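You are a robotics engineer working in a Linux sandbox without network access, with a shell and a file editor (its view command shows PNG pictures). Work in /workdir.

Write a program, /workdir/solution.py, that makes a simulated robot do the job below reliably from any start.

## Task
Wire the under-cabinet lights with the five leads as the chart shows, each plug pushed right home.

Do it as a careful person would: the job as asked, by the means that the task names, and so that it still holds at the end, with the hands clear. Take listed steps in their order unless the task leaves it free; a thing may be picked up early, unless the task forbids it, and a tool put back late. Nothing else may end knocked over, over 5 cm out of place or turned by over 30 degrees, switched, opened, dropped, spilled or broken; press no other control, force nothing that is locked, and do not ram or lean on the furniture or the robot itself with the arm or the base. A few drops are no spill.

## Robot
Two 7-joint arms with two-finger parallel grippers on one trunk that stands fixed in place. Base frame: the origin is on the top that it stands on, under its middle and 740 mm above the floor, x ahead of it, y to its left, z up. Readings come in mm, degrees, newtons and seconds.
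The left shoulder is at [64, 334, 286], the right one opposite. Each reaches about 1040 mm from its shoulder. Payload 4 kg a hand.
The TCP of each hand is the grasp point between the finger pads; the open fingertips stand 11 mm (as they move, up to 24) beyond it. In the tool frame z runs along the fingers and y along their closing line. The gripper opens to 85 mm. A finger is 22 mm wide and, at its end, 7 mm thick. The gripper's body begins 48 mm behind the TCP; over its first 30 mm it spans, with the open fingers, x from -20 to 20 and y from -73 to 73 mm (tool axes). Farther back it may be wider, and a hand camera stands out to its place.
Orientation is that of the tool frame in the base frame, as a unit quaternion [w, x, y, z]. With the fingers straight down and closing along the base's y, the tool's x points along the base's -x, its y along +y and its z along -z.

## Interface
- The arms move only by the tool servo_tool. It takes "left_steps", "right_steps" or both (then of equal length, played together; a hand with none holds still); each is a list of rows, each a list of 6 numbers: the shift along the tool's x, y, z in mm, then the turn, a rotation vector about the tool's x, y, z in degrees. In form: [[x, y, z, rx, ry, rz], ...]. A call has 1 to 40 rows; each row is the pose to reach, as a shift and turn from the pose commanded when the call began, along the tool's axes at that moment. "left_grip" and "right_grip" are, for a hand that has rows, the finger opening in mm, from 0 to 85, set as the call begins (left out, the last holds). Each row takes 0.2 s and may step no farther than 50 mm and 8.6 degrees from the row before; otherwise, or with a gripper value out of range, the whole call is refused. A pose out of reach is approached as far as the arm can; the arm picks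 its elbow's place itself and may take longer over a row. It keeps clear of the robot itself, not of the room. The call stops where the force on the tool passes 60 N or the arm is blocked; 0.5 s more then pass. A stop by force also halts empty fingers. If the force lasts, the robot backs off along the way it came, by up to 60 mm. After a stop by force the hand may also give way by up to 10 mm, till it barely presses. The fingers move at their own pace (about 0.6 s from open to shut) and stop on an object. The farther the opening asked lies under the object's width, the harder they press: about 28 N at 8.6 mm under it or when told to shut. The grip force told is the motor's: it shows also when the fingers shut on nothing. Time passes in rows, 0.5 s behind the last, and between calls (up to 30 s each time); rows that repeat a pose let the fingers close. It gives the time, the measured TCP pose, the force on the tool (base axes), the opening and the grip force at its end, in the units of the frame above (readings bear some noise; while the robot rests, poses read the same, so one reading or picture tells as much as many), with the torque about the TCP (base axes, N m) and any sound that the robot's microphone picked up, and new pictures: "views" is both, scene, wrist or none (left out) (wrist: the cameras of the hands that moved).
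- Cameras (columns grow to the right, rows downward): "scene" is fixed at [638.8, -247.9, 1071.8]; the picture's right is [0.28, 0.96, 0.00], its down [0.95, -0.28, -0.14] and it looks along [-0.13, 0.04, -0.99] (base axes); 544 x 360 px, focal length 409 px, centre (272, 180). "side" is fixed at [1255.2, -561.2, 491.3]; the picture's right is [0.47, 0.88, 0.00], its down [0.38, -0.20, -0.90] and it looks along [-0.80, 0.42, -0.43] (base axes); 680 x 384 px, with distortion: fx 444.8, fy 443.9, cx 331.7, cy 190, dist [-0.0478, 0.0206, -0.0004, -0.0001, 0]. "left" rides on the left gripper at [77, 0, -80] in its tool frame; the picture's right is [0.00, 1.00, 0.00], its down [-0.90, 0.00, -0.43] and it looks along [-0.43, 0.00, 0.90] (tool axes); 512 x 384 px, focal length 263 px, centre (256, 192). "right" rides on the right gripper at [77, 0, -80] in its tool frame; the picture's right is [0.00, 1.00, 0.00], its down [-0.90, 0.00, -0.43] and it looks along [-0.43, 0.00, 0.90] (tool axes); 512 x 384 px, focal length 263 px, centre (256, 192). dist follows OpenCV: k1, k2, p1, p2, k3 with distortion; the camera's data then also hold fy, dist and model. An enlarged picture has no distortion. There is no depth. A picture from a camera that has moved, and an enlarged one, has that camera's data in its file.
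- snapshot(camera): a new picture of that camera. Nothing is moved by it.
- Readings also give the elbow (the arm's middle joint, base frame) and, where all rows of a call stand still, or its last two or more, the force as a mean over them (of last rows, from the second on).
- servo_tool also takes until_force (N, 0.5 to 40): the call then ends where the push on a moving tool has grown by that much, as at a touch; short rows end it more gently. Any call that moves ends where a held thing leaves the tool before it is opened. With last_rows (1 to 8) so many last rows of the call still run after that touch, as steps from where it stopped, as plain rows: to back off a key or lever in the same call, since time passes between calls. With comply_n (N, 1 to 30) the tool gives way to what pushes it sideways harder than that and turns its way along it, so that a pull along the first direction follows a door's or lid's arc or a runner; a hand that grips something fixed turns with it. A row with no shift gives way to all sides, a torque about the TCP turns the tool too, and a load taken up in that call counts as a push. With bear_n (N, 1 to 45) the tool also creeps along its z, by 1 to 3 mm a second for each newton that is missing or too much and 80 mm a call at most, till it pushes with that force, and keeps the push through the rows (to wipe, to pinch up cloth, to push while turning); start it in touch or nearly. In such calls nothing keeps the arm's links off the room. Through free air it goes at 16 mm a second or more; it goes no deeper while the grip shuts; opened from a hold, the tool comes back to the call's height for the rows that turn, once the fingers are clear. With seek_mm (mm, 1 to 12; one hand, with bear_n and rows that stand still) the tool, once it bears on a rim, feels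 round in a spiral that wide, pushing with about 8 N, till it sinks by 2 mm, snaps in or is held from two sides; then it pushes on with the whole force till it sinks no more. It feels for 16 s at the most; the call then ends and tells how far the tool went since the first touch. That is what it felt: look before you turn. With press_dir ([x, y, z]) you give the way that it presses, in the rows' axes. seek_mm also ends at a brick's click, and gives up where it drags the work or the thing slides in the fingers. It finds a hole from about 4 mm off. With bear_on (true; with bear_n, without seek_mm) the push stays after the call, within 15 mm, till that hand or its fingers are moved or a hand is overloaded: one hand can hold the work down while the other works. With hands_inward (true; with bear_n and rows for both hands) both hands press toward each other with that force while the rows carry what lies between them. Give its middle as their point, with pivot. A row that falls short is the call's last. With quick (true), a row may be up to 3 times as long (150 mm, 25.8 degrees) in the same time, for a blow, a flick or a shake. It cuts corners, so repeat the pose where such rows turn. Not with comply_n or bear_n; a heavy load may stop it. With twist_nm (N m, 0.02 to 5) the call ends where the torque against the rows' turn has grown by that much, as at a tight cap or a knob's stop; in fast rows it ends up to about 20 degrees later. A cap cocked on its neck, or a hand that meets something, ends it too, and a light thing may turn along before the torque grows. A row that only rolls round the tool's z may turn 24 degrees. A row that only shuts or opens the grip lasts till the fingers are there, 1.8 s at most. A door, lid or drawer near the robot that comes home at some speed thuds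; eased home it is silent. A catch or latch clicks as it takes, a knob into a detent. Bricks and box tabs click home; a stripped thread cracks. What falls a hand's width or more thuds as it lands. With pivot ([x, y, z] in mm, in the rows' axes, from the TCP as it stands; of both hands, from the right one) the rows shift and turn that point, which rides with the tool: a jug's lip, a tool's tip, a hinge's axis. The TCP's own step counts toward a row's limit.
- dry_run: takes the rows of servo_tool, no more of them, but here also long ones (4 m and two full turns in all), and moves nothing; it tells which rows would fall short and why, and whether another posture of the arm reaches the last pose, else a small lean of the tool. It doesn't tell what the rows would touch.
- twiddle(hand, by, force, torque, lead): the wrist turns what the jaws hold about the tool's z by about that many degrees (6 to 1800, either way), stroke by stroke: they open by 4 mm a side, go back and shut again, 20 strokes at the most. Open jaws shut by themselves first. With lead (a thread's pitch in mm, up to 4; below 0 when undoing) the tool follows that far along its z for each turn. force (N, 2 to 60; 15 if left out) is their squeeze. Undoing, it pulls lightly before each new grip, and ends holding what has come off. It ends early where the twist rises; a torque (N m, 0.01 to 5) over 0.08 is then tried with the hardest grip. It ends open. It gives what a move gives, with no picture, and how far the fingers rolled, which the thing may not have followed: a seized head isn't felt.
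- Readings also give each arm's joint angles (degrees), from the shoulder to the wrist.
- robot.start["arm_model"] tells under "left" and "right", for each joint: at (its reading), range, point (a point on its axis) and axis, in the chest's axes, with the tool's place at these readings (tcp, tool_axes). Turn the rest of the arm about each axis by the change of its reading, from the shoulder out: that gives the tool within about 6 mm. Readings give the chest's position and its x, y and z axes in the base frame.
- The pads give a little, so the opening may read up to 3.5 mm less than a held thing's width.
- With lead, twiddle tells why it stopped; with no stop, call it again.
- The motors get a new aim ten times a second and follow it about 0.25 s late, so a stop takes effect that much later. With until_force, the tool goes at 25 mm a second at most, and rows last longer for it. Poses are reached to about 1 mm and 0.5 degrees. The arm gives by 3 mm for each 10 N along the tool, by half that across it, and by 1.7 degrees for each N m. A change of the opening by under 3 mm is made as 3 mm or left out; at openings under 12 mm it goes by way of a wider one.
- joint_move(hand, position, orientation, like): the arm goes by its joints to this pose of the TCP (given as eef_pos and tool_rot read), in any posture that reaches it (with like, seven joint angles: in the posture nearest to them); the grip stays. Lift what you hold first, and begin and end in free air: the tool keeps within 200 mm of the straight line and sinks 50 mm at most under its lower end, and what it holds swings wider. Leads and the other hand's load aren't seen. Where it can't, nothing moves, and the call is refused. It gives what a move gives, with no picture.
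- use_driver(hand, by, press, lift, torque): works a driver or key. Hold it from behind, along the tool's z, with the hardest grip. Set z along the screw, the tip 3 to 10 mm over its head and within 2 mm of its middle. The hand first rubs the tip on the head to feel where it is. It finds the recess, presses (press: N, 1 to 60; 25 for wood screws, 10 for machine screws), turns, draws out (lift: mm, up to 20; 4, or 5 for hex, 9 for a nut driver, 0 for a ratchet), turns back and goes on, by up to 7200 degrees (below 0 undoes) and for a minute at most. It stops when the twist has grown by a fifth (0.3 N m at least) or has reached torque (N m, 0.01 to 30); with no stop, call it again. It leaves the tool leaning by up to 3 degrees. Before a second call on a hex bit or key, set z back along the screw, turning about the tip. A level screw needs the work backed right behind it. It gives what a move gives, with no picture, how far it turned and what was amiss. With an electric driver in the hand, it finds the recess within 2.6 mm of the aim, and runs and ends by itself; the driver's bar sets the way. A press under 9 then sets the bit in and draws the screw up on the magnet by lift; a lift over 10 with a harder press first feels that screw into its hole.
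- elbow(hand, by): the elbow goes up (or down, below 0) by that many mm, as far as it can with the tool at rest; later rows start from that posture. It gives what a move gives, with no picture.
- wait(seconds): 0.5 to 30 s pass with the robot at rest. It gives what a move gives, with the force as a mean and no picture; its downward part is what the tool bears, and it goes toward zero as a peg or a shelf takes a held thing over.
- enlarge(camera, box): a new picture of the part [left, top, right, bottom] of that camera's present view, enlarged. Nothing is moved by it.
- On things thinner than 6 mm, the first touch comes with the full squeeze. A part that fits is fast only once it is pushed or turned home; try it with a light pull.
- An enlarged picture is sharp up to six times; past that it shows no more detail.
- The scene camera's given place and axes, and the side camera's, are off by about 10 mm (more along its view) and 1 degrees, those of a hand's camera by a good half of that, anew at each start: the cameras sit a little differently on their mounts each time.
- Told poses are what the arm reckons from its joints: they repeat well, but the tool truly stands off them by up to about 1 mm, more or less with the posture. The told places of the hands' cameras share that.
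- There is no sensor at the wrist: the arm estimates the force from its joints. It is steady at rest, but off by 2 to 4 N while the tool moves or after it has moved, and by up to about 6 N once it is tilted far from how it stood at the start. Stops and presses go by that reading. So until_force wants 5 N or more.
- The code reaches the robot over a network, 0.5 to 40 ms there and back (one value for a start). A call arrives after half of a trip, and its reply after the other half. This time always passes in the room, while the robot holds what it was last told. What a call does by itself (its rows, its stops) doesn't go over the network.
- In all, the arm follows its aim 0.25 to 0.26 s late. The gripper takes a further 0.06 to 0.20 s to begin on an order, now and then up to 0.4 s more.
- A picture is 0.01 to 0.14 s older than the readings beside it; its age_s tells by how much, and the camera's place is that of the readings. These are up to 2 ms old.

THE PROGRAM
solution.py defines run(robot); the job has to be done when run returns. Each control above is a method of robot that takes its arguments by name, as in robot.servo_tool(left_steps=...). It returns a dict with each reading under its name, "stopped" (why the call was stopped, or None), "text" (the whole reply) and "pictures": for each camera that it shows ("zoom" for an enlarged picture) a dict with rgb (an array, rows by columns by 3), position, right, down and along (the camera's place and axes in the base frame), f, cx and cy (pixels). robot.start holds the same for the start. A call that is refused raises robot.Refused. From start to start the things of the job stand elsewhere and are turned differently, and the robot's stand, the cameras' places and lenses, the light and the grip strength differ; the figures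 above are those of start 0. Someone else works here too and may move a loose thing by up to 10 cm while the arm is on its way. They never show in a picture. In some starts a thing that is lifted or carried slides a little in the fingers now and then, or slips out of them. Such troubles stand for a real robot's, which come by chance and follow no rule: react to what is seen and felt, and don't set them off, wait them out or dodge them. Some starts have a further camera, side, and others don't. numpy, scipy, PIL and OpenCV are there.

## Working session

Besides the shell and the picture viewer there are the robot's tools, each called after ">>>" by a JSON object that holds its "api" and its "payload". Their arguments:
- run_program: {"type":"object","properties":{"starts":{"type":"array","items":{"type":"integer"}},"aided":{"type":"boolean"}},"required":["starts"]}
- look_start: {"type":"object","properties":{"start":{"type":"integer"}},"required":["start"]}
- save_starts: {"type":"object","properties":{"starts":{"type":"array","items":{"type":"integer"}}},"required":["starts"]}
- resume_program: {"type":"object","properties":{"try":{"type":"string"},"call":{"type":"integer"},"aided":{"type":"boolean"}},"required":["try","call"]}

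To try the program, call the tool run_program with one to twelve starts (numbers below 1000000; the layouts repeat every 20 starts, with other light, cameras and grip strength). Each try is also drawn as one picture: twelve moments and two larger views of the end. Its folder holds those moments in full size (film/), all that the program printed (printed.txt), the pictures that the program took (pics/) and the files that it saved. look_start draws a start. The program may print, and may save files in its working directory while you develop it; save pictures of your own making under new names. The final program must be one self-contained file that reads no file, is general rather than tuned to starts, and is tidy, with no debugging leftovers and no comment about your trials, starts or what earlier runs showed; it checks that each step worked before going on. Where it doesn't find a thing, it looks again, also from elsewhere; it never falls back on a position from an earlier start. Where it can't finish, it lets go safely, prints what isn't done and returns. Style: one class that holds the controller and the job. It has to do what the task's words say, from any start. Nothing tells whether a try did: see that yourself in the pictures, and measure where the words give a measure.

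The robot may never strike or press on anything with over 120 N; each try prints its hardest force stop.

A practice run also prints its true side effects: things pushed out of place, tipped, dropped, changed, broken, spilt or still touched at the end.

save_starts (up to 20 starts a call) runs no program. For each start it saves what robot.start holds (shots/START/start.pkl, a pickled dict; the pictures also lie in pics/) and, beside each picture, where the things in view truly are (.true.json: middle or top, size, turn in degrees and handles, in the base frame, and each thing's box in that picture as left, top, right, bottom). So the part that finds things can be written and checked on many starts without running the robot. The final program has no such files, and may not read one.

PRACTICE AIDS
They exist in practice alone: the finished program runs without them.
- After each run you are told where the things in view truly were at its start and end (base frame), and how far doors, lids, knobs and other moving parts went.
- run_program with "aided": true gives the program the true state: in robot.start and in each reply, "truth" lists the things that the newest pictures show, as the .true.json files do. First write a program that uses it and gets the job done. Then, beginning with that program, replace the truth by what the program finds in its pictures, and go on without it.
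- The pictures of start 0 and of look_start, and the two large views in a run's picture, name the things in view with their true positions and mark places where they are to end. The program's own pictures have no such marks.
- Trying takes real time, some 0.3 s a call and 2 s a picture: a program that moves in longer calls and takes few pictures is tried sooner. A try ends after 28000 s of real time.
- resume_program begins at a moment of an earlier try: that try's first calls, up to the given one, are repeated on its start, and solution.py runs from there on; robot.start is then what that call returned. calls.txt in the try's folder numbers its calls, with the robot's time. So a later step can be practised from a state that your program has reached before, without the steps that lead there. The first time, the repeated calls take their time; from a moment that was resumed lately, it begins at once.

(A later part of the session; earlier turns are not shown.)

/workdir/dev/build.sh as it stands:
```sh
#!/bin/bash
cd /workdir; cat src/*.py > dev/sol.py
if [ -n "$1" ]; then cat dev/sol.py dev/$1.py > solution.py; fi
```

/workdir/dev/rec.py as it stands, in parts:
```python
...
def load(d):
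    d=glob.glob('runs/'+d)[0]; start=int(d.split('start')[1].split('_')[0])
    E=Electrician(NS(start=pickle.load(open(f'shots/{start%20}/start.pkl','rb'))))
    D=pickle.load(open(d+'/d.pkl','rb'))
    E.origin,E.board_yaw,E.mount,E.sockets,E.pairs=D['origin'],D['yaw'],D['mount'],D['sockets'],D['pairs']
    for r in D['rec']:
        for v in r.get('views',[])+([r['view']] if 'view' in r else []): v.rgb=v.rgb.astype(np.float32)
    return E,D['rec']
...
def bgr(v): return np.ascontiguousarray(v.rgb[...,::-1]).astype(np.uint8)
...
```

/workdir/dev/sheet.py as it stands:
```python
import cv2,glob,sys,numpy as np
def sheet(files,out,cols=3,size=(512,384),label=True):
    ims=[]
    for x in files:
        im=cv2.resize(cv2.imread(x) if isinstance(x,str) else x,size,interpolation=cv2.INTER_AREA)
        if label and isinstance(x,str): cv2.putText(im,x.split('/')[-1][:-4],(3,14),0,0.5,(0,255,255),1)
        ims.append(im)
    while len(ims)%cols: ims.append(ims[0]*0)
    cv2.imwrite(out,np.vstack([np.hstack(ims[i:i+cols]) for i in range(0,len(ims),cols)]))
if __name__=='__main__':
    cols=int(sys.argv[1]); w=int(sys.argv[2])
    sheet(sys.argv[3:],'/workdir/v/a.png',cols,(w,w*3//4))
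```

View /workdir/v/a.png

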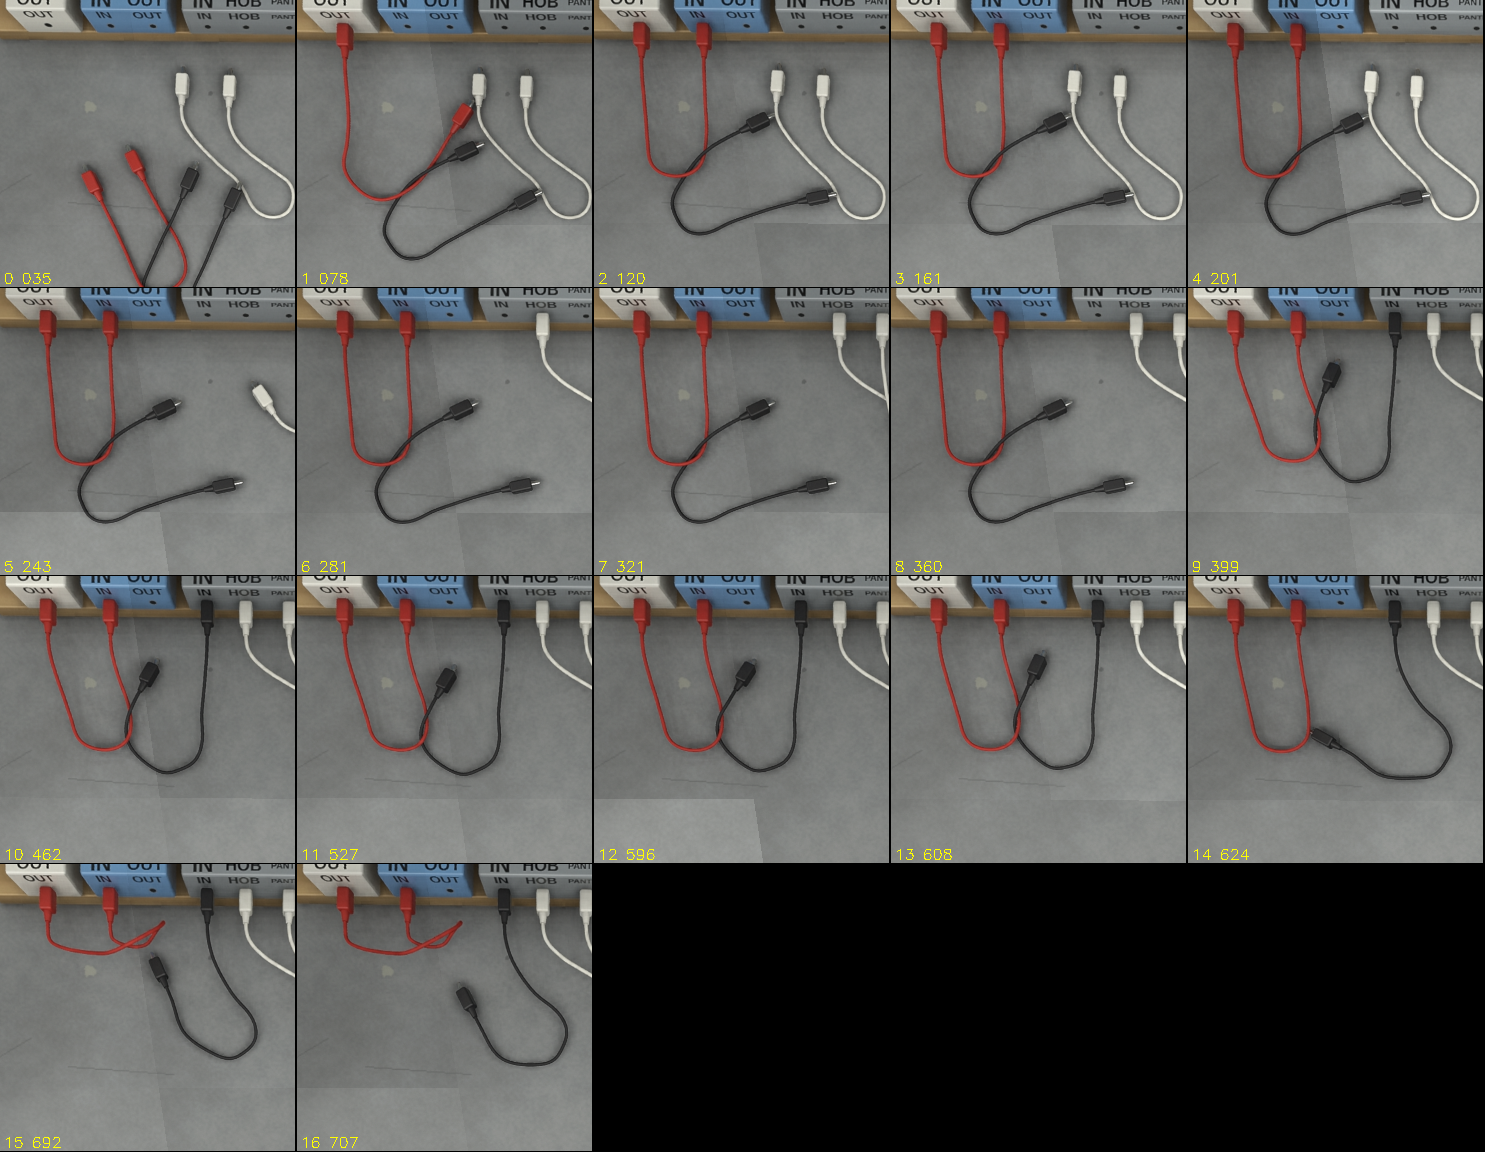

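View /workdir/v/b.png

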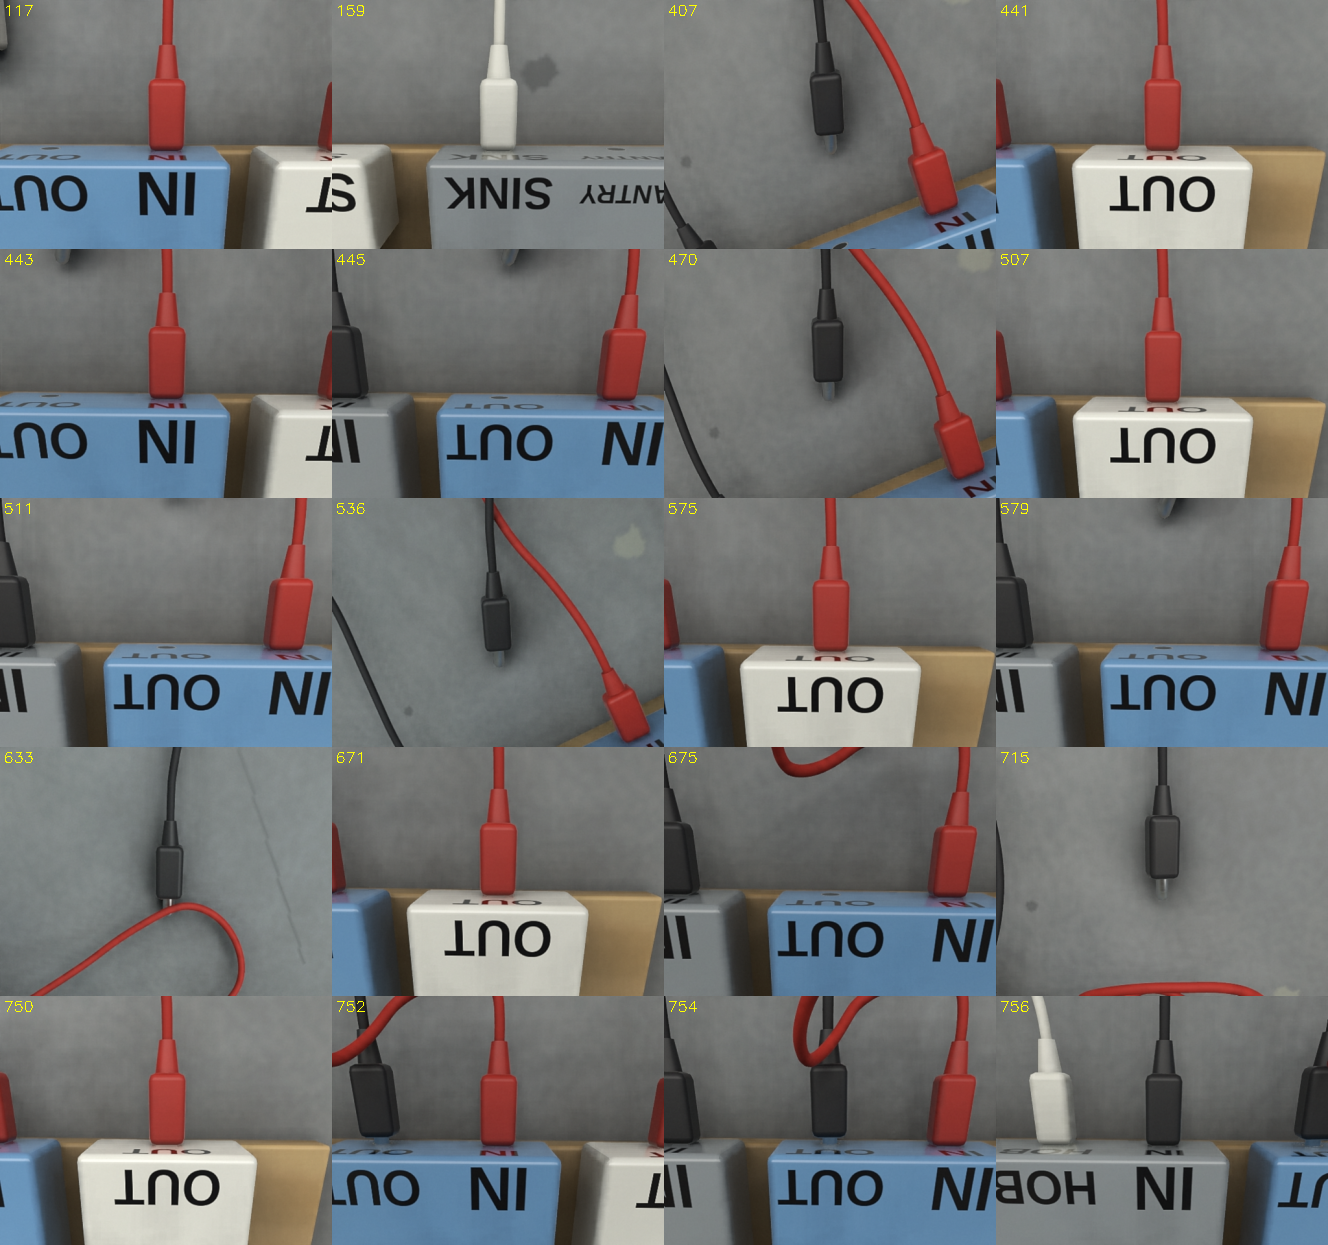

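```bash
cd /workdir && dev/build.sh x_job && tail -3 solution.py | cut -c1-200; cat dev/mkres.py; ls runs | tail -30
```

```text
    for x in T:
        u,v,z=E.to_board(x['centre']); k=int(np.argmin(abs(SOCKET_U-u))); at.append(k if abs(v+12)<3.5 and abs(z-33)<3 else -1)
    print('TRUE',[tuple(sorted(at[i:i+2])) for i in range(0,len(at),2)],'seated',len(E.seated),'t',round(E.state['time']),'cpu',round(time.process_time()-t),dict(collections.Counter(E.tags)))
# usage: mkres.py run n [script]; resume at the last saved state <= n
import sys,pickle,base64,zlib,glob,os,json,numpy as np
run,n=sys.argv[1],int(sys.argv[2]); D=pickle.load(open(f'runs/{run}/d.pkl','rb')); start=int(run.split('start')[1].split('_')[0])
k=max(x for x in D['states'] if x<=n); st=D['states'][k]
if 'start' in D: S=D['start']
else:
    S=pickle.load(open(f'shots/{start%20}/start.pkl','rb')); S={a:b for a,b in S.items() if a not in('truth',)}
    S['pictures']={h:dict({a:np.array(b) for a,b in json.load(open(f'runs/{run}/pics/000_{h}.json')).items()},rgb=np.zeros((384,512,3),np.uint8)) for h in('left','right')}
blob=base64.b64encode(zlib.compress(pickle.dumps((S,st)))).decode()
os.system('dev/build.sh x_job')
body=open(f'dev/{sys.argv[3]}.py').read() if len(sys.argv)>3 else 'def test(E): E.work()\n'
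src=open('solution.py').read().replace("    E=Dbg(Spy(robot)); t=time.process_time()\n    try: E.work()",
f"""    import base64,zlib
    S,st=pickle.loads(zlib.decompress(base64.b64decode('{blob}')))
    R=Spy(robot); R.start=S; R.n={k}; E=Dbg(R); E.__dict__.update(st); E.state=robot.start; t=time.process_time()
    try: test(E)""")
open('solution.py','w').write(src+'\n'+body); print('resume at',k,sorted(D['states']))
029_start370009
029_start480006
029_start560010
029_start660013
029_start710017
029_start820003
029_start874568
029_start940020
030_start121008
030_start131312
030_start202024
030_start343428
030_start353547
030_start424253
030_start565656
030_start575766
030_start646470
030_start787876
030_start797985
030_start868697
031_start166111
031_start277134
031_start388155
031_start499178
031_start510199
031_start522021
031_start611000
031_start733042
031_start844063
031_start955089
```

>>> {"api": "run_program", "payload": {"starts": [166111,510199], "aided": true}}

```text
start 166111: the program ran to its end; ended at 1338 s after 1002 calls; force stops 0; side effects: none; picture: runs/032_start166111/film.png
truly, at the start (base frame, mm): red lead middle [399.0, -335.0, 4.0]; red plug middle [337.0, -268.0, 7.0], turned 27.0 degrees; red plug middle [383.0, -245.0, 7.0], turned 27.0 degrees; black lead middle [431.0, -355.0, 3.0]; black plug middle [443.0, -264.0, 7.0], turned -23.0 degrees; black plug middle [491.0, -286.0, 7.0], turned -24.0 degrees; white lead middle [499.0, -246.0, 3.0]; white plug middle [434.0, -160.0, 7.0], turned -2.0 degrees; white plug middle [486.0, -162.0, 7.0], turned -2.0 degrees; white lead middle [740.0, -307.0, 3.0]; white plug middle [673.0, -228.0, 7.0], turned 26.0 degrees; white plug middle [720.0, -205.0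, 7.0], turned 26.0 degrees; white lead middle [787.0, -376.0, 3.0]; white plug middle [782.0, -272.0, 7.0], turned -12.0 degrees; white plug middle [833.0, -283.0, 7.0], turned -12.0 degrees
truly, at the end (base frame, mm): red lead middle [357.0, -206.0, 31.0]; red plug middle [300.0, -122.0, 33.0], turned 1.0 degrees; red plug middle [366.0, -123.0, 33.0], turned 2.0 degrees; black lead middle [415.0, -189.0, 43.0]; black plug middle [409.0, -122.0, 33.0], turned 98.0 degrees; black plug middle [466.0, -123.0, 33.0], turned 0.0 degrees; white lead middle [623.0, -202.0, 22.0]; white plug middle [506.0, -122.0, 33.0], turned 0.0 degrees; white plug middle [725.0, -122.0, 33.0], turned 0.0 degrees; white lead middle [631.0, -221.0, 16.0]; white plug middle [596.0, -122.0, 33.0], turned 0.0 degrees; white plug middle [665.0, -122.0, 33.0], turned 0.0 degrees; white lead middle [667.0, -202.0, 23.0]; white plug middle [551.0, -122.0, 33.0], turned 0.0 degrees; white plug middle [785.0, -122.0, 33.0], turned 0.0 degrees; wiring chart middle [465.0, 306.0, 133.0], turned 0.0 degrees
Setback: the plug does not go home.
Setback: the plug does not go home.
Setback: the plug does not go home.
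Setback: the black plug does not lie as it seemed to.
Setback: the black plug does not lie as it seemed to.
Setback: the black plug does not lie as it seemed to.
Setback: the black plug does not lie as it seemed to.
Setback: the fingers don't get down.
Setback: the black plug does not lie as it seemed to.
Setback: the fingers don't get down.
Setback: the plug does not go home.
Setback: the plug does not go home.
Setback: something lies too close to the black plug.
All five leads are in, and each plug is home.
TRUE [(0, 1), (2, 3), (4, 8), (6, 7), (5, 9)] seated 10 t 1338 cpu 51 {'put': 5, 'tug': 6}

start 510199: the program ran to its end; ended at 1032 s after 934 calls; force stops 0; side effects: none; picture: runs/032_start510199/film.png
truly, at the start (base frame, mm): red lead middle [294.0, -356.0, 3.0]; red plug middle [235.0, -286.0, 7.0], turned 23.0 degrees; red plug middle [283.0, -266.0, 7.0], turned 23.0 degrees; black lead middle [398.0, -282.0, 3.0]; black plug middle [418.0, -192.0, 7.0], turned -29.0 degrees; black plug middle [463.0, -217.0, 7.0], turned -29.0 degrees; white lead middle [627.0, -294.0, 4.0]; white plug middle [547.0, -226.0, 7.0], turned 36.0 degrees; white plug middle [590.0, -196.0, 7.0], turned 35.0 degrees; white lead middle [691.0, -264.0, 4.0]; white plug middle [691.0, -160.0, 7.0], turned -15.0 degrees; white plug middle [742.0, -172.0, 7.0], turned -14.0 degrees; white lead middle [846.0, -362.0, 3.0]; white plug middle [837.0, -259.0, 7.0], turned -10.0 degrees; white plug middle [888.0, -267.0, 7.0], turned -10.0 degrees; wiring chart middle [473.0, 316.0, 133.0], turned 4.0 degrees
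truly, at the end (base frame, mm): red lead middle [333.0, -208.0, 17.0]; red plug middle [300.0, -122.0, 33.0], turned 0.0 degrees; red plug middle [365.0, -122.0, 33.0], turned 0.0 degrees; black lead middle [438.0, -208.0, 18.0]; black plug middle [409.0, -122.0, 33.0], turned 0.0 degrees; black plug middle [466.0, -122.0, 33.0], turned 0.0 degrees; white lead middle [618.0, -204.0, 13.0]; white plug middle [506.0, -122.0, 33.0], turned 1.0 degrees; white plug middle [725.0, -123.0, 32.0], turned -1.0 degrees; white lead middle [663.0, -202.0, 23.0]; white plug middle [551.0, -122.0, 33.0], turned 1.0 degrees; white plug middle [785.0, -122.0, 33.0], turned -1.0 degrees; white lead middle [634.0, -221.0, 16.0]; white plug middle [596.0, -123.0, 33.0], turned 1.0 degrees; white plug middle [665.0, -122.0, 33.0], turned 0.0 degrees; wiring chart middle [473.0, 316.0, 133.0], turned 4.0 degrees
Setback: the white plug does not lie as it seemed to.
Setback: the white plug does not lie as it seemed to.
Setback: the white plug does not lie as it seemed to.
Setback: the white plug does not lie as it seemed to.
Setback: the white plug does not lie as it seemed to.
Setback: the white plug does not lie as it seemed to.
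Setback: the fingers don't get down.
Setback: something lies too close to the white plug.
All five leads are in, and each plug is home.
TRUE [(0, 1), (2, 3), (4, 8), (5, 9), (6, 7)] seated 10 t 1032 cpu 98 {'seek': 1, 'tug': 7}
```

```bash
cd /workdir && cp dev/final_v30.py solution.py && grep -v '^   #' runs/032_start166111/log.txt | cut -c1-150 | sed -n '1,400p' | grep -v '^SEAT' | awk '/^GAP/{printf "%s:%s ",$2,$3; next}{print}' | tail -n +48
```

```text
HAND 281 pre true-model [-0.1  0.8 -0.3] dyaw 0 tilt 90 w 12.7
PUSH True calls 11 depth/side/up [ 9.9 -0.1  0.1] ang 0.2
5:1.0 SURVEY 305 looks 1 pairs ok True margin 9999 min score 0.6 err 3
PICK right white [478, -154] flip True
HOVER 308 right white [478, -154] -86 score 0.84 err [ 0.1 -0.8 -0.5] 0 tilt 90 clutter 0 0
HAND 313 grip true-model [0.2 0.5 0.5] dyaw 1 tilt 90 w 12.7
INSERT 9
HAND 319 pre true-model [ 0.6  0.2 -0.1] dyaw 0 tilt 90 w 13.2
PUSH True calls 12 depth/side/up [ 9.7 -0.1  0.1] ang 0.3
9:1.3 SURVEY 345 looks 1 pairs ok True margin 9999 min score 0.74 err 3
PICK right black [180, -172] flip True
HOVER 348 right black [181, -173] -78 score 0.82 err [ 0.7 -0.7 -0.5] 0 tilt 90 clutter 0 0
HAND 353 grip true-model [-0.6  0.4  0.5] dyaw 0 tilt 90 w 12.7
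INSERT 3
HAND 359 pre true-model [-0.2  0.2  0.5] dyaw 0 tilt 90 w 13.2
PUSH True calls 12 depth/side/up [10.5  0.3 -0.1] ang 0.2
3:-0.1 SURVEY 385 looks 1 pairs ok True margin 9999 min score 0.74 err 3
PICK right black [89, -51] flip False
HOVER 388 right black [90, -52] -15 score 0.91 err [ 1.1 -0.5 -2.5] 0 tilt 77 clutter 0 0
HAND 393 grip true-model [-1.   0.7  2.5] dyaw 0 tilt 78 w 12.7
INSERT 2
HAND 399 pre true-model [-0.9  1.   2.3] dyaw 0 tilt 78 w 12.7
PUSH False calls 14 depth/side/up [7.2 0.1 1. ] ang 0.1
SETBACK 415 the plug does not go home
PUT [108, -72]
0:-0.2 1:-0.3 2:None 3:-0.3 4:0.8 5:1.2 6:1.0 7:1.3 8:1.3 9:1.3 SURVEY 448 looks 1 pairs ok True margin 9999 min score 0.79 err 3
PICK right black [100, -65] flip False
HOVER 451 right black [102, -66] -26 score 0.88 err [ 1.2 -0.9 -2.5] 0 tilt 79 clutter 0 0
HAND 456 grip true-model [-0.9  0.5  2.5] dyaw 0 tilt 79 w 12.7
INSERT 2
HAND 462 pre true-model [-0.6  0.2  2.4] dyaw 0 tilt 79 w 12.7
PUSH False calls 15 depth/side/up [9.4 0.2 0.9] ang 0.5
SETBACK 479 the plug does not go home
PUT [108, -72]
0:-0.2 1:-0.0 2:None 3:-0.5 4:1.0 5:1.0 6:1.6 7:1.2 8:1.6 9:2.0 SURVEY 512 looks 1 pairs ok True margin 9999 min score 0.78 err 3
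PICK left black [99, -65] flip False
HOVER 516 left black [99, -66] -25 score 0.85 err [ 0.3  0.1 -2.5] 0 tilt 78 clutter 0 0
HAND 521 grip true-model [0.3 0.3 2.5] dyaw 0 tilt 79 w 13.2
INSERT 2
HAND 527 pre true-model [ 0.1 -0.2  2.3] dyaw 0 tilt 78 w 12.7
PUSH False calls 19 depth/side/up [7.5 0.5 1.3] ang 0.7
SETBACK 548 the plug does not go home
PUT [108, -72]
0:-0.2 1:-0.0 2:None 3:-0.3 4:1.2 5:1.0 6:1.3 7:1.3 8:1.7 9:1.3 SURVEY 582 looks 1 pairs ok True margin 9999 min score 0.79 err 3
TUG 591 black [101, -64] True [83, -88]
SURVEY 599 looks 1 pairs ok True margin 9999 min score 0.57 err 15
PICK left black [116, -114] flip True
HOVER 603 left black [122, -116] -135 score 0.30 err [ -2.   -3.9 -11.5] -102 tilt 34 clutter 23 94
SETBACK 603 the black plug does not lie as it seemed to
SURVEY 615 looks 1 pairs ok True margin 9999 min score 0.54 err 12
PICK left black [125, -111] flip True
HOVER 619 left black [126, -114] 179 score 0.31 err [ -0.7   0.  -11.5] -148 tilt 34 clutter 7 22
SETBACK 619 the black plug does not lie as it seemed to
SURVEY 631 looks 1 pairs ok True margin 9999 min score 0.6 err 13
TUG 639 black [123, -110] True [102, -125]
SURVEY 647 looks 1 pairs ok True margin 9999 min score 0.49 err 16
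PICK left black [148, -112] flip True
HOVER 651 left black [149, -117] -126 score 0.36 err [ -3.3  -0.1 -14.5] -96 tilt 19 clutter 12 52
SETBACK 651 the black plug does not lie as it seemed to
SURVEY 663 looks 1 pairs ok True margin 9999 min score 0.56 err 16
PICK left black [147, -113] flip True
HOVER 667 left black [149, -117] -126 score 0.38 err [ -3.3  -0.2 -14.5] -96 tilt 19 clutter 12 51
SETBACK 667 the black plug does not lie as it seemed to
SURVEY 679 looks 1 pairs ok True margin 9999 min score 0.45 err 16
SETBACK 682 the fingers don't get down
SURVEY 693 looks 1 pairs ok True margin 9999 min score 0.37 err 55
PICK left black [141, -94] flip False
HOVER 697 left black [127, -103] -128 score 0.35 err [-59.9  -7.   -4.5] -86 tilt 67 clutter 0 3
SETBACK 697 the black plug does not lie as it seemed to
SURVEY 710 looks 1 pairs ok True margin 9999 min score 0.38 err 57
SETBACK 713 the fingers don't get down
SURVEY 724 looks 1 pairs ok True margin 9999 min score 0.36 err 58
TUG 732 black [139, -95] True [114, -131]
SURVEY 740 looks 1 pairs ok True margin 9999 min score 0.77 err 5
PICK left black [189, -103] flip False
HOVER 744 left black [190, -106] -98 score 0.68 err [ 1.  -1.5 -4.5] -87 tilt 65 clutter 0 0
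HAND 749 grip true-model [-0.6  0.5  4.5] dyaw 91 tilt 65 w 13.2
INSERT 2
HAND 755 pre true-model [-0.7 -0.5  4.5] dyaw 89 tilt 65 w 12.7
PUSH False calls 18 depth/side/up [6.4 0.5 3.9] ang 0.5
SETBACK 775 the plug does not go home
PUT [116, -72]
0:-0.1 1:0.7 2:None 3:0.0 4:1.2 5:1.4 6:1.5 7:1.3 8:1.1 9:1.3 SURVEY 809 looks 1 pairs ok True margin 9999 min score 0.68 err 6
PICK right black [115, -63] flip False
HOVER 812 right black [118, -65] -29 score 0.86 err [ 1.6 -0.6 -4.5] -90 tilt 69 clutter 0 0
HAND 817 grip true-model [-0.9  0.8  3.5] dyaw 90 tilt 69 w 12.7
INSERT 2
HAND 823 pre true-model [-1.   0.9  3.6] dyaw 89 tilt 68 w 12.7
PUSH False calls 19 depth/side/up [13.4 -0.1  1.8] ang 0.6
SETBACK 844 the plug does not go home
PUT [116, -72]
0:-0.2 1:0.5 2:None 3:0.5 4:1.0 5:1.2 6:1.2 7:1.3 8:1.3 9:1.6 SURVEY 877 looks 1 pairs ok True margin 9999 min score 0.63 err 6
TUG 891 black [111, -68] True [87, -114]
SURVEY 899 looks 1 pairs ok True margin 9999 min score 0.57 err 8
TUG 907 black [116, -57] True [112, -156]
SURVEY 915 looks 1 pairs ok True margin 9999 min score 0.5 err 8
PICK left black [101, -86] flip False
HOVER 919 left black [104, -88] 0 score 0.45 err [-0.9  0.3 -7.5] -144 tilt 61 clutter 53 87
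SETBACK 919 something lies too close to the black plug
SURVEY 931 looks 1 pairs ok True margin 9999 min score 0.48 err 8
TUG 939 black [101, -85] True [124, -148]
SURVEY 947 looks 1 pairs ok True margin 9999 min score 0.71 err 1
PICK right black [123, -177] flip False
HOVER 951 right black [124, -178] -159 score 0.79 err [ 1.2  0.  -0.5] -180 tilt 90 clutter 0 0
HAND 956 grip true-model [-0.8 -0.3  0.5] dyaw -179 tilt 90 w 12.7
INSERT 2
HAND 963 pre true-model [-0.4  1.  -0. ] dyaw 110 tilt 90 w 13.2
PUSH True calls 11 depth/side/up [11.1  0.4 -0.2] ang 0.2
0:0.0 1:0.7 2:-0.3 3:-0.0 4:0.9 5:1.0 6:1.3 7:1.5 8:1.5 9:1.3 
```

```bash
cd /workdir && grep -v '^   #' runs/032_start510199/log.txt | cut -c1-150 | grep -v '^SEAT' | awk '/^GAP/{printf "%s:%s ",$2,$3; next}{print}' | tail -n +25
```

```text
HOVER 158 right white [250, -118] 51 score 0.88 err [-0.7  0.  -0.5] 0 tilt 90 clutter 0 0
HAND 163 grip true-model [0.9 1.1 0.5] dyaw 0 tilt 90 w 12.9
INSERT 4
HAND 169 pre true-model [-0.5  0.9  0.1] dyaw 1 tilt 90 w 12.9
PUSH True calls 11 depth/side/up [10.1 -0.6  0.1] ang 0.1
4:1.6 SURVEY 193 looks 1 pairs ok True margin 31 min score 0.54 err 3
PICK right white [290, -49] flip False
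HOVER 196 right white [291, -52] 56 score 0.85 err [-0.7 -0.1 -0.5] 0 tilt 90 clutter 0 0
HAND 201 grip true-model [0.9 0.6 0.5] dyaw 1 tilt 90 w 12.9
INSERT 8
HAND 207 pre true-model [ 0.8  1.4 -0.1] dyaw 1 tilt 90 w 12.9
SEEK
PUSH True calls 19 depth/side/up [ 8.6 -0.5  0.3] ang 0.4
8:2.6 SURVEY 263 looks 4 pairs ok True margin 188 min score 0.0 err 19
PICK right black [117, -82] flip False
HOVER 266 right black [117, -81] -29 score 0.91 err [ 0.6  0.7 -0.5] 0 tilt 90 clutter 0 0
HAND 271 grip true-model [-1.2 -0.   0.5] dyaw 1 tilt 90 w 12.9
INSERT 2
HAND 277 pre true-model [-0.5  0.5  0.4] dyaw 0 tilt 90 w 12.9
PUSH True calls 10 depth/side/up [10.1 -0.3  0.1] ang 0.1
2:0.5 SURVEY 324 looks 4 pairs ok True margin 187 min score 0.0 err 18
PICK left black [179, -96] flip False
HOVER 328 left black [178, -97] -52 score 0.88 err [-0.3 -0.2 -0.5] 0 tilt 90 clutter 0 0
HAND 333 grip true-model [ 1.  -0.3  0.5] dyaw 0 tilt 90 w 12.9
INSERT 3
HAND 339 pre true-model [ 0.  -0.6 -0.2] dyaw 0 tilt 90 w 12.9
PUSH True calls 10 depth/side/up [10.   0.  -0.1] ang 0.5
3:0.5 SURVEY 387 looks 4 pairs ok True margin 324 min score 0.0 err 26
PICK right white [536, -147] flip False
HOVER 390 right white [537, -150] -9 score 0.71 err [ 0.1 -0.6 -0.5] 1 tilt 90 clutter 0 0
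HAND 395 grip true-model [-0.1  2.   1. ] dyaw 0 tilt 90 w 12.9
INSERT 6
HAND 402 pre true-model [-0.3  0.9  0.6] dyaw 1 tilt 90 w 12.9
PUSH True calls 12 depth/side/up [10.  -0.5 -1.4] ang 0.3
6:1.7 SURVEY 443 looks 3 pairs ok False margin 278 min score 0.0 err 87
PICK right white [482, -87] flip False
HOVER 446 right white [476, -75] -14 score 0.11 err [-54.3 -26.5  -4.5] 23 tilt 65 clutter 0 0
SETBACK 446 the white plug does not lie as it seemed to
SURVEY 473 looks 3 pairs ok False margin 278 min score 0.0 err 88
PICK right white [318, -94] flip False
HOVER 476 right white [312, -99] 13 score 0.09 err [-87.9   2.9 -26.5] 13 tilt 90 clutter 0 0
SETBACK 476 the white plug does not lie as it seemed to
SURVEY 503 looks 3 pairs ok False margin 279 min score 0.0 err 87
PICK right white [314, -93] flip False
HOVER 506 right white [314, -104] 14 score 0.10 err [-92.8   4.8 -26.5] 14 tilt 90 clutter 0 0
SETBACK 506 the white plug does not lie as it seemed to
SURVEY 533 looks 3 pairs ok False margin 272 min score 0.0 err 87
PICK right white [482, -86] flip False
HOVER 536 right white [476, -75] -14 score 0.11 err [-54.3 -26.5  -4.5] 23 tilt 65 clutter 0 0
SETBACK 536 the white plug does not lie as it seemed to
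SURVEY 563 looks 3 pairs ok False margin 278 min score 0.0 err 88
TUG 572 white [317, -93] True [335, -168]
SURVEY 596 looks 3 pairs ok True margin 173 min score 0.0 err 15
PICK right white [514, -140] flip True
HOVER 599 right white [528, -141] -76 score 0.86 err [ 2.1 -1.1 -0.5] 1 tilt 90 clutter 0 0
HOVER 601 right white [527, -141] -77 score 0.84 err [ 2.  -1.4 -0.5] 0 tilt 90 clutter 0 0
HAND 606 grip true-model [-2.   0.8  0.4] dyaw 1 tilt 91 w 12.9
INSERT 7
HAND 613 pre true-model [-1.7  0.7 -0.2] dyaw 1 tilt 90 w 12.9
PUSH True calls 12 depth/side/up [10.8 -0.7 -0.5] ang 0.2
7:2.3 SURVEY 655 looks 3 pairs ok True margin 9999 min score 0.0 err 16
PICK right white [462, -31] flip False
HOVER 658 right white [459, -24] -37 score 0.21 err [-9.  -0.5 -4.5] 0 tilt 65 clutter 9 23
SETBACK 658 the white plug does not lie as it seemed to
SURVEY 685 looks 3 pairs ok True margin 9999 min score 0.0 err 15
PICK right white [462, -30] flip False
HOVER 688 right white [455, -28] -37 score 0.19 err [-14.2  -0.3  -4.5] 0 tilt 65 clutter 0 0
SETBACK 688 the white plug does not lie as it seemed to
SURVEY 715 looks 3 pairs ok True margin 9999 min score 0.0 err 14
TUG 723 white [461, -29] True [404, -157]
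SURVEY 747 looks 3 pairs ok True margin 9999 min score 0.21 err 22
SETBACK 750 the fingers don't get down
SURVEY 761 looks 1 pairs ok True margin 9999 min score 0.4 err 4
TUG 769 white [460, -18] True [417, -65]
SURVEY 793 looks 3 pairs ok True margin 9999 min score 0.0 err 22
TUG 801 white [443, -39] True [411, -77]
SURVEY 817 looks 2 pairs ok True margin 9999 min score 0.43 err 4
TUG 825 white [451, -20] True [392, -132]
SURVEY 833 looks 1 pairs ok True margin 9999 min score 0.68 err 7
PICK right white [430, -66] flip True
HOVER 836 right white [429, -71] -56 score 0.74 err [ 1.7 -0.9 -4.5] 2 tilt 93 clutter 34 64
SETBACK 836 something lies too close to the white plug
SURVEY 847 looks 1 pairs ok True margin 9999 min score 0.68 err 7
TUG 855 white [429, -66] True [400, -88]
SURVEY 863 looks 1 pairs ok True margin 9999 min score 0.77 err 6
TUG 872 white [429, -66] True [397, -146]
SURVEY 880 looks 1 pairs ok True margin 9999 min score 0.57 err 2
PICK right white [429, -205] flip False
HOVER 883 right white [431, -208] 71 score 0.87 err [-1.7  0.5 -0.5] 0 tilt 90 clutter 0 0
HAND 888 grip true-model [1.8 1.  0.5] dyaw 0 tilt 90 w 12.9
INSERT 5
HAND 895 pre true-model [-0.5  0.4  0.4] dyaw 1 tilt 90 w 12.9
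PUSH True calls 11 depth/side/up [ 9.9 -0.5 -0.7] ang 0.3
0:-0.0 1:0.1 2:0.2 3:0.6 4:1.6 5:1.8 6:2.4 7:2.5 8:3.3 9:3.0 
```

```bash
cd /workdir && awk '/^   # (38[89]|39[0-9]|40[0-9]|41[0-5]) /' runs/032_start166111/log.txt | cut -c1-170; echo; cat runs/0{27,28,29,30,31}_*/printed.txt | sed 's/red\|white\|black/X/' | sort | uniq -c | sort -rn; ls runs/*/d.pkl | wc -l; du -sh runs; df -h . | tail -1
```

```text
   # 389 servo right 7 {'right_grip': 21.0} [390.9, -164.5, 89.0] [-1.7, 0.9, 0.6] 20.9 [] J [40, 28, 18, 119, -14, 35, -117]
   # 390 servo right 14 {'until_force': 8} [390.8, -164.5, 27.8] [0.4, 1.3, 3.5] 20.9 [] J [36, 36, 14, 122, -19, 24, -113]
   # 391 servo right 4 {'right_grip': 0.0} [391.1, -164.5, 27.6] [-0.2, 0.8, 1.1] 12.7 [] J [36, 36, 13, 122, -19, 24, -112]
   # 392 servo right 8 {'until_force': 25} [391.3, -164.4, 27.6] [-0.7, -0.5, 1.8] 12.7 ['stopped in row 7 (right hand) F'] J [36, 36, 13, 122, -20, 24, -112]
   # 394 servo right 6 {'until_force': np.float64(6.0)} [389.8, -165.1, 76.0] [-2.4, -0.5, 1.2] 12.7 [] J [40, 30, 18, 120, -16, 33, -116]
   # 395 servo right 4 {'until_force': np.float64(6.0)} [409.8, -148.8, 74.9] [-3.0, -3.0, 0.6] 12.7 [] J [38, 32, 14, 115, -12, 34, -105]
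   # 396 servo right 3 {'until_force': np.float64(6.0)} [409.3, -149.3, 53.7] [-1.4, -0.3, 0.9] 12.7 [] J [37, 34, 13, 116, -14, 31, -104]
   # 397 servo right 2 {} [409.4, -149.1, 53.8] [-1.4, -0.3, 0.9] 12.7 [] J [37, 34, 13, 116, -14, 31, -104]
   # 398 servo right 4 {'until_force': 7} [409.9, -138.3, 53.8] [-0.9, 0.5, 0.7] 12.7 [] J [38, 34, 13, 115, -14, 32, -105]
   # 400 servo right 2 {} [409.7, -135.5, 53.8] [-0.4, -2.1, 1.1] 12.7 [] J [38, 35, 13, 115, -14, 32, -105]
   # 401 servo right 2 {} [409.6, -132.9, 53.7] [-1.1, -3.9, 0.7] 12.7 [] J [38, 35, 13, 115, -14, 31, -106]
   # 402 servo right 2 {} [410.3, -132.1, 54.2] [0.0, -6.0, 2.2] 12.7 [] J [39, 35, 13, 114, -14, 32, -106]
   # 403 servo right 2 {} [410.2, -131.9, 54.4] [-0.1, -11.0, 3.3] 12.7 [] J [39, 35, 14, 114, -14, 33, -107]
   # 404 servo right 2 {} [410.1, -131.6, 54.7] [-1.5, -16.0, 4.5] 12.7 [] J [39, 35, 13, 114, -14, 33, -106]
   # 405 servo right 2 {} [409.8, -128.1, 55.7] [-1.9, -13.3, 5.7] 12.7 [] J [39, 35, 13, 114, -14, 33, -106]
   # 406 servo right 2 {} [409.8, -127.9, 55.7] [-1.4, -18.9, 6.5] 12.7 [] J [39, 35, 13, 114, -14, 33, -107]
   # 407 servo right 2 {} [409.8, -127.9, 55.7] [-1.0, -24.2, 5.2] 13.2 [] J [40, 35, 14, 114, -14, 33, -107]
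   # 408 servo right 2 {} [409.8, -127.8, 55.7] [-1.0, -27.6, 6.0] 12.7 [] J [40, 35, 14, 114, -14, 33, -107]
   # 409 servo right 2 {} [409.8, -127.7, 55.7] [-0.7, -32.4, 4.9] 12.7 [] J [40, 35, 14, 114, -14, 34, -107]
   # 410 servo right 2 {} [409.9, -127.6, 55.7] [-1.3, -36.9, 5.2] 13.2 [] J [40, 35, 14, 113, -14, 34, -108]
   # 411 servo right 2 {} [409.6, -127.6, 55.7] [-1.4, -42.1, 6.4] 13.2 [] J [40, 35, 14, 113, -14, 34, -108]
   # 412 servo right 2 {} [409.6, -127.1, 55.6] [0.8, -46.3, 5.4] 13.2 [] J [41, 35, 15, 113, -13, 34, -108]
   # 413 servo right 5 {} [409.7, -127.6, 55.1] [-1.8, -2.8, 0.5] 13.2 [] J [39, 35, 13, 114, -14, 33, -106]
   # 414 servo right 8 {} [410.1, -149.1, 54.1] [-1.1, 1.5, 1.8] 13.2 [] J [36, 34, 13, 116, -14, 32, -103]
   # 415 servo right 3 {'until_force': np.float64(6.0)} [410.0, -149.4, 75.0] [-2.4, -0.3, 0.5] 13.2 [] J [37, 32, 14, 115, -13, 35, -104]

     58 All five leads are in, and each plug is home.
     32 Setback: something lies too close to the X plug.
      8 Setback: the X plug does not lie as it seemed to.
      4 Setback: the plug does not go home.
      3 Setback: the fingers don't get down.
      1 Setback: the fingers have missed the cord.
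87
11G	runs
/dev/vda        252G   13G   70G  15% /
```

```bash
cd /workdir && cat dev/rec.py dev/t_hov.py dev/base.py; python3 - <<'E'
import glob,re,numpy as np,collections
G=collections.defaultdict(list); T=[]
for f in sorted(glob.glob('runs/*/log.txt')):
    if int(f[5:8])<15: continue
    for l in open(f):
        w=l.split()
        if w and w[0]=='GAP' and w[2]!='None': G[int(w[1])].append(float(w[2]))
        if w and w[0]=='HOVER':
            m=re.search(r'score (\S+) .*tilt (\d+)',l); T.append((f[5:-8],float(m[1]),int(m[2])))
for k in sorted(G): print(k,len(G[k]),np.percentile(G[k],[0,5,50,95,99,100]).round(1))
print(len(T),collections.Counter(t[2] for t in T if t[1]>0.44).most_common())
print([(t[0],t[2]) for t in T if t[1]>0.44 and abs(t[2]-90)>4])
E
```

```text
import sys,pickle,glob,numpy as np,cv2
sys.path.insert(0,'dev')
from sol import *
from sheet import sheet
from types import SimpleNamespace as NS
def load(d):
    d=glob.glob('runs/'+d)[0]; start=int(d.split('start')[1].split('_')[0])
    E=Electrician(NS(start=pickle.load(open(f'shots/{start%20}/start.pkl','rb'))))
    D=pickle.load(open(d+'/d.pkl','rb'))
    E.origin,E.board_yaw,E.mount,E.sockets,E.pairs=D['origin'],D['yaw'],D['mount'],D['sockets'],D['pairs']
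    for r in D['rec']:
        for v in r.get('views',[])+([r['view']] if 'view' in r else []): v.rgb=v.rgb.astype(np.float32)
    return E,D['rec']
def mosaic(E,views,box=(-170,690,-340,40),scale=1.0):
    P=E.from_board(E.grid(np.arange(box[0],box[1],scale),np.arange(box[3],box[2],-scale),0))
    M=np.zeros((*P.shape[:2],3),np.float32)
    for v in views:
        rgb,seen=E.rectify(v,P); M[seen]=rgb[seen]
    return np.ascontiguousarray(M[...,::-1]).astype(np.uint8)
def bgr(v): return np.ascontiguousarray(v.rgb[...,::-1]).astype(np.uint8)
def at(run,n):
    """Electrician in the state right after the survey that began at or before call n"""
    E,R=load(run); D=pickle.load(open(glob.glob('runs/'+run)[0]+'/d.pkl','rb')); k=max(x for x in D['states'] if x<=n)
    E.__dict__.update(D['states'][k]); E.robot=NS(start=D['start']); it=iter([r for r in R if r['kind']=='survey' and r['n']>k])
    E.survey_views=lambda *a:next(it)['views']; E.survey(); return E
from rec import *
from multiprocessing import Pool
def one(a):
    E,R=load(a); rows=[]
    for r in R:
        if r['kind'] not in('hover','seat') or r['truth'] is None: continue
        c,P,y=r['plug']; u,v,_=E.to_board(r['guess'][0]); plan=E.plan_view([r['view']],(u-70,u+70,v-70,v+70),.33)
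        p=E.find_again(plan,NS(colour=c,position=r['guess'][0],yaw=r['guess'][1])); t=r['truth']
        rows.append((a[4:],r['n'],r['kind'],c,round(p.score,2),round(float(np.linalg.norm((p.position-t['centre'])[:2])),1),round(t['centre'][2]),t['tilt']))
    return rows
if __name__=='__main__':
    rows=sum(Pool(2).map(one,[d[5:] for d in sorted(glob.glob(sys.argv[1])) if d!='runs/012_start45']),[])
    for k in('hover','seat'):
        for c in CORD_LENGTH: print(k,c,np.percentile([r[4] for r in rows if r[2]==k and r[3]==c and r[5]<3],[0,5,50]).round(2))
    for r in rows:
        if r[4]<.62 or r[5]>3: print(*r)
import numpy as np, cv2, pickle, time
from scipy.spatial.transform import Rotation as Rot

def q2R(q): return Rot.from_quat([q[1],q[2],q[3],q[0]]).as_matrix()
def rv(v): return Rot.from_rotvec(np.radians(v)).as_matrix()
def down(yaw, pitch=0, roll=0):
    R0=np.diag([-1.,1,-1])
    return rv([0,0,yaw])@rv([roll,0,0])@rv([0,-pitch,0])@R0
def extra(r): return [l for l in r['text'].split('\n') if not l.startswith(('left_','right_','chest','right joints','left joints'))]
class Dev:
    def __init__(s,robot):
        s.r=robot; s.last=robot.start; s.cmd={h:s.pose(h) for h in ('left','right')}
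    def pose(s,h): return np.array(s.last[h+'_eef_pos'],float), q2R(s.last[h+'_tool_rot'])
    def row(s,h,p,R):
        p0,R0=s.cmd[h]
        return np.r_[R0.T@(np.array(p,float)-p0),np.degrees(Rot.from_matrix(R0.T@R).as_rotvec())]
    def go(s,h,p,R=None,step=40,turn=8,grip=None,hold=0,**kw):
        if R is None: R=s.cmd[h][1]
        x=s.row(h,p,R)
        n=int(max(1,np.ceil(np.linalg.norm(x[:3])/step),np.ceil(np.linalg.norm(x[3:])/turn)))
        rows=[list(x*(i+1)/n) for i in range(n)]
        rows+= [rows[-1]]*hold
        a={h+'_steps':[[float(x) for x in r] for r in rows]}
        if grip is not None: a[h+'_grip']=grip
        s.last=s.r.servo_tool(**a,**kw)
        p1,R1=s.pose(h); s.cmd[h]=(np.array(p,float),R)
        if s.last['stopped'] or 'bear_n' in kw: s.cmd[h]=(p1,R)
        print('go',np.round(p,1),'->',p1,'ang',np.round(np.degrees(Rot.from_matrix(R1.T@R).magnitude()),2),'F',s.last[h+'_wrist_force'],'w',s.last[h+'_gripper_width'],extra(s.last))
        return s.last
    def save(s,name,r):
        pickle.dump({k:v for k,v in r.items()},open(name+'.pkl','wb'))
def tr(r,near=None):
    for t in r.get('truth',[]):
        if 'plug' in t['name'] and (near is None or np.linalg.norm(np.array(t['centre'])-near)<40): print('   ',t['name'],t['centre'],t['yaw'],t['tilt'],t['foot_top_z'])
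0 79 [-0.6 -0.5  0.   1.4  1.8  1.9]
1 80 [-0.7 -0.3  0.2  1.4  1.6  1.8]
2 74 [-0.6 -0.3  0.   1.   1.5  1.6]
3 76 [-0.7 -0.5  0.   0.5  0.8  1.2]
4 81 [0.5 0.7 1.2 1.9 2.6 2.9]
5 79 [-2.3  0.6  1.1  1.5  2.   2.4]
6 80 [0.4 0.7 1.3 2.  2.4 2.5]
7 81 [0.3 0.6 1.3 2.2 2.8 3. ]
8 81 [-0.3  0.5  1.2  2.5  2.8  3.3]
9 63 [0.  0.5 1.3 2.8 3.  3.1]
516 [(90, 471), (88, 5), (87, 3), (79, 3), (86, 3), (89, 2), (83, 2), (78, 2), (84, 1), (80, 1), (75, 1), (77, 1), (65, 1), (69, 1), (61, 1), (93, 1)]
[('017_start48', 83), ('017_start59', 83), ('018_start51', 79), ('019_start51', 79), ('020_start53', 84), ('021_start53', 80), ('021_start53', 75), ('026_start113', 78), ('032_start166111', 77), ('032_start166111', 79), ('032_start166111', 78), ('032_start166111', 65), ('032_start166111', 69), ('032_start166111', 61)]
```

```bash
cd /workdir && for r in 017_start48 017_start59 018_start51 019_start51 020_start53 021_start53 026_start113; do echo $r; grep -v '^   #' runs/$r/log.txt | awk '/^HOVER/{match($0,/tilt [0-9]+/); t=substr($0,RSTART+5,RLENGTH-5); show=(t<86||t>94)} /^SURVEY/{show=0} show && /^(HOVER|HAND|PUSH|SEEK|SETBACK|PUT)/{print "  " substr($0,1,120)}'; done
cat > dev/t_tilt.py <<'E'
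from rec import *
out=[]
for a in ['032_start166111','021_start53','026_start113']:
    E,R=load(a)
    for r in R:
        if r['kind']=='hand' and r['tag']=='grip' and (abs(r['truth']['tilt']-90)>4 or a[:3]=='032' and r['n'] in(313,353,956)):
            I=cv2.resize(bgr(r['view']),(340,256),interpolation=cv2.INTER_AREA); cv2.putText(I,f"{a[:3]} {r['n']} {r['truth']['tilt']}",(3,15),0,.5,(0,255,255),1); out.append(I)
while len(out)%4: out.append(out[0]*0)
cv2.imwrite('v/b.png',np.vstack([np.hstack(out[i:i+4]) for i in range(0,len(out),4)]))
E
python3 dev/t_tilt.py
```

```text
017_start48
  HOVER 703 right white [72, -164] -150 score 0.91 err [ 1.  -0.7 -1.5] 0 tilt 83 clutter 0 0
  HAND 708 grip true-model [-0.6 -0.2  1.5] dyaw 0 tilt 84 w 12.8
  HAND 715 pre true-model [-1.7  0.1  1.5] dyaw 0 tilt 84 w 13.2
  PUSH False calls 18 depth/side/up [9.4 0.9 0.2] ang 0.3
  SETBACK 735 the plug does not go home
  PUT [332, -192]
017_start59
  HOVER 310 right white [389, -45] -16 score 0.97 err [-0.5 -0.9 -1.5] 1 tilt 83 clutter 0 0
  HAND 315 grip true-model [3.6 0.6 0.5] dyaw 0 tilt 89 w 12.7
  HAND 321 pre true-model [3.3 0.4 0.1] dyaw 0 tilt 89 w 12.7
  SEEK
  PUSH True calls 12 depth/side/up [ 6.8  0.6 -0. ] ang 0.1
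018_start51
  HOVER 333 right black [91, -52] -16 score 0.89 err [-0.3 -0.3 -2.5] -1 tilt 79 clutter 0 0
  HAND 338 grip true-model [0.2 0.3 2.5] dyaw 0 tilt 80 w 12.7
  HAND 344 pre true-model [-0.3  0.5  1.8] dyaw 0 tilt 79 w 12.7
  PUSH True calls 13 depth/side/up [15.  -0.1 -0.4] ang 0.0
019_start51
  HOVER 333 right black [91, -52] -16 score 0.88 err [-0.6 -0.2 -2.5] -1 tilt 79 clutter 0 0
  HAND 338 grip true-model [-0.3  0.4  1.5] dyaw 0 tilt 86 w 12.7
  HAND 344 pre true-model [-0.5  0.5  1.9] dyaw 0 tilt 85 w 12.7
  PUSH True calls 13 depth/side/up [13.1 -0.  -1.2] ang 0.2
020_start53
  HOVER 185 right black [249, -98] -10 score 0.51 err [ 0.4 -1.1 -1.5] -1 tilt 84 clutter 18 57
  SETBACK 185 something lies too close to the black plug
021_start53
  HOVER 233 right black [249, -103] -29 score 0.51 err [-0.  -0.5 -2.5] 0 tilt 80 clutter 21 47
  SETBACK 233 something lies too close to the black plug
  HOVER 346 right black [263, -92] -42 score 0.52 err [ 0.9 -1.3 -4.5] 0 tilt 75 clutter 61 121
  SETBACK 346 something lies too close to the black plug
026_start113
  HOVER 230 right black [248, -102] -22 score 0.47 err [ 0.5 -1.  -2.5] 0 tilt 78 clutter 18 51
  SETBACK 230 something lies too close to the black plug
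  HOVER 334 right black [266, -90] -33 score 0.44 err [ 0.6 -1.  -2.5] -1 tilt 75 clutter 67 119
  SETBACK 334 something lies too close to the black plug
```

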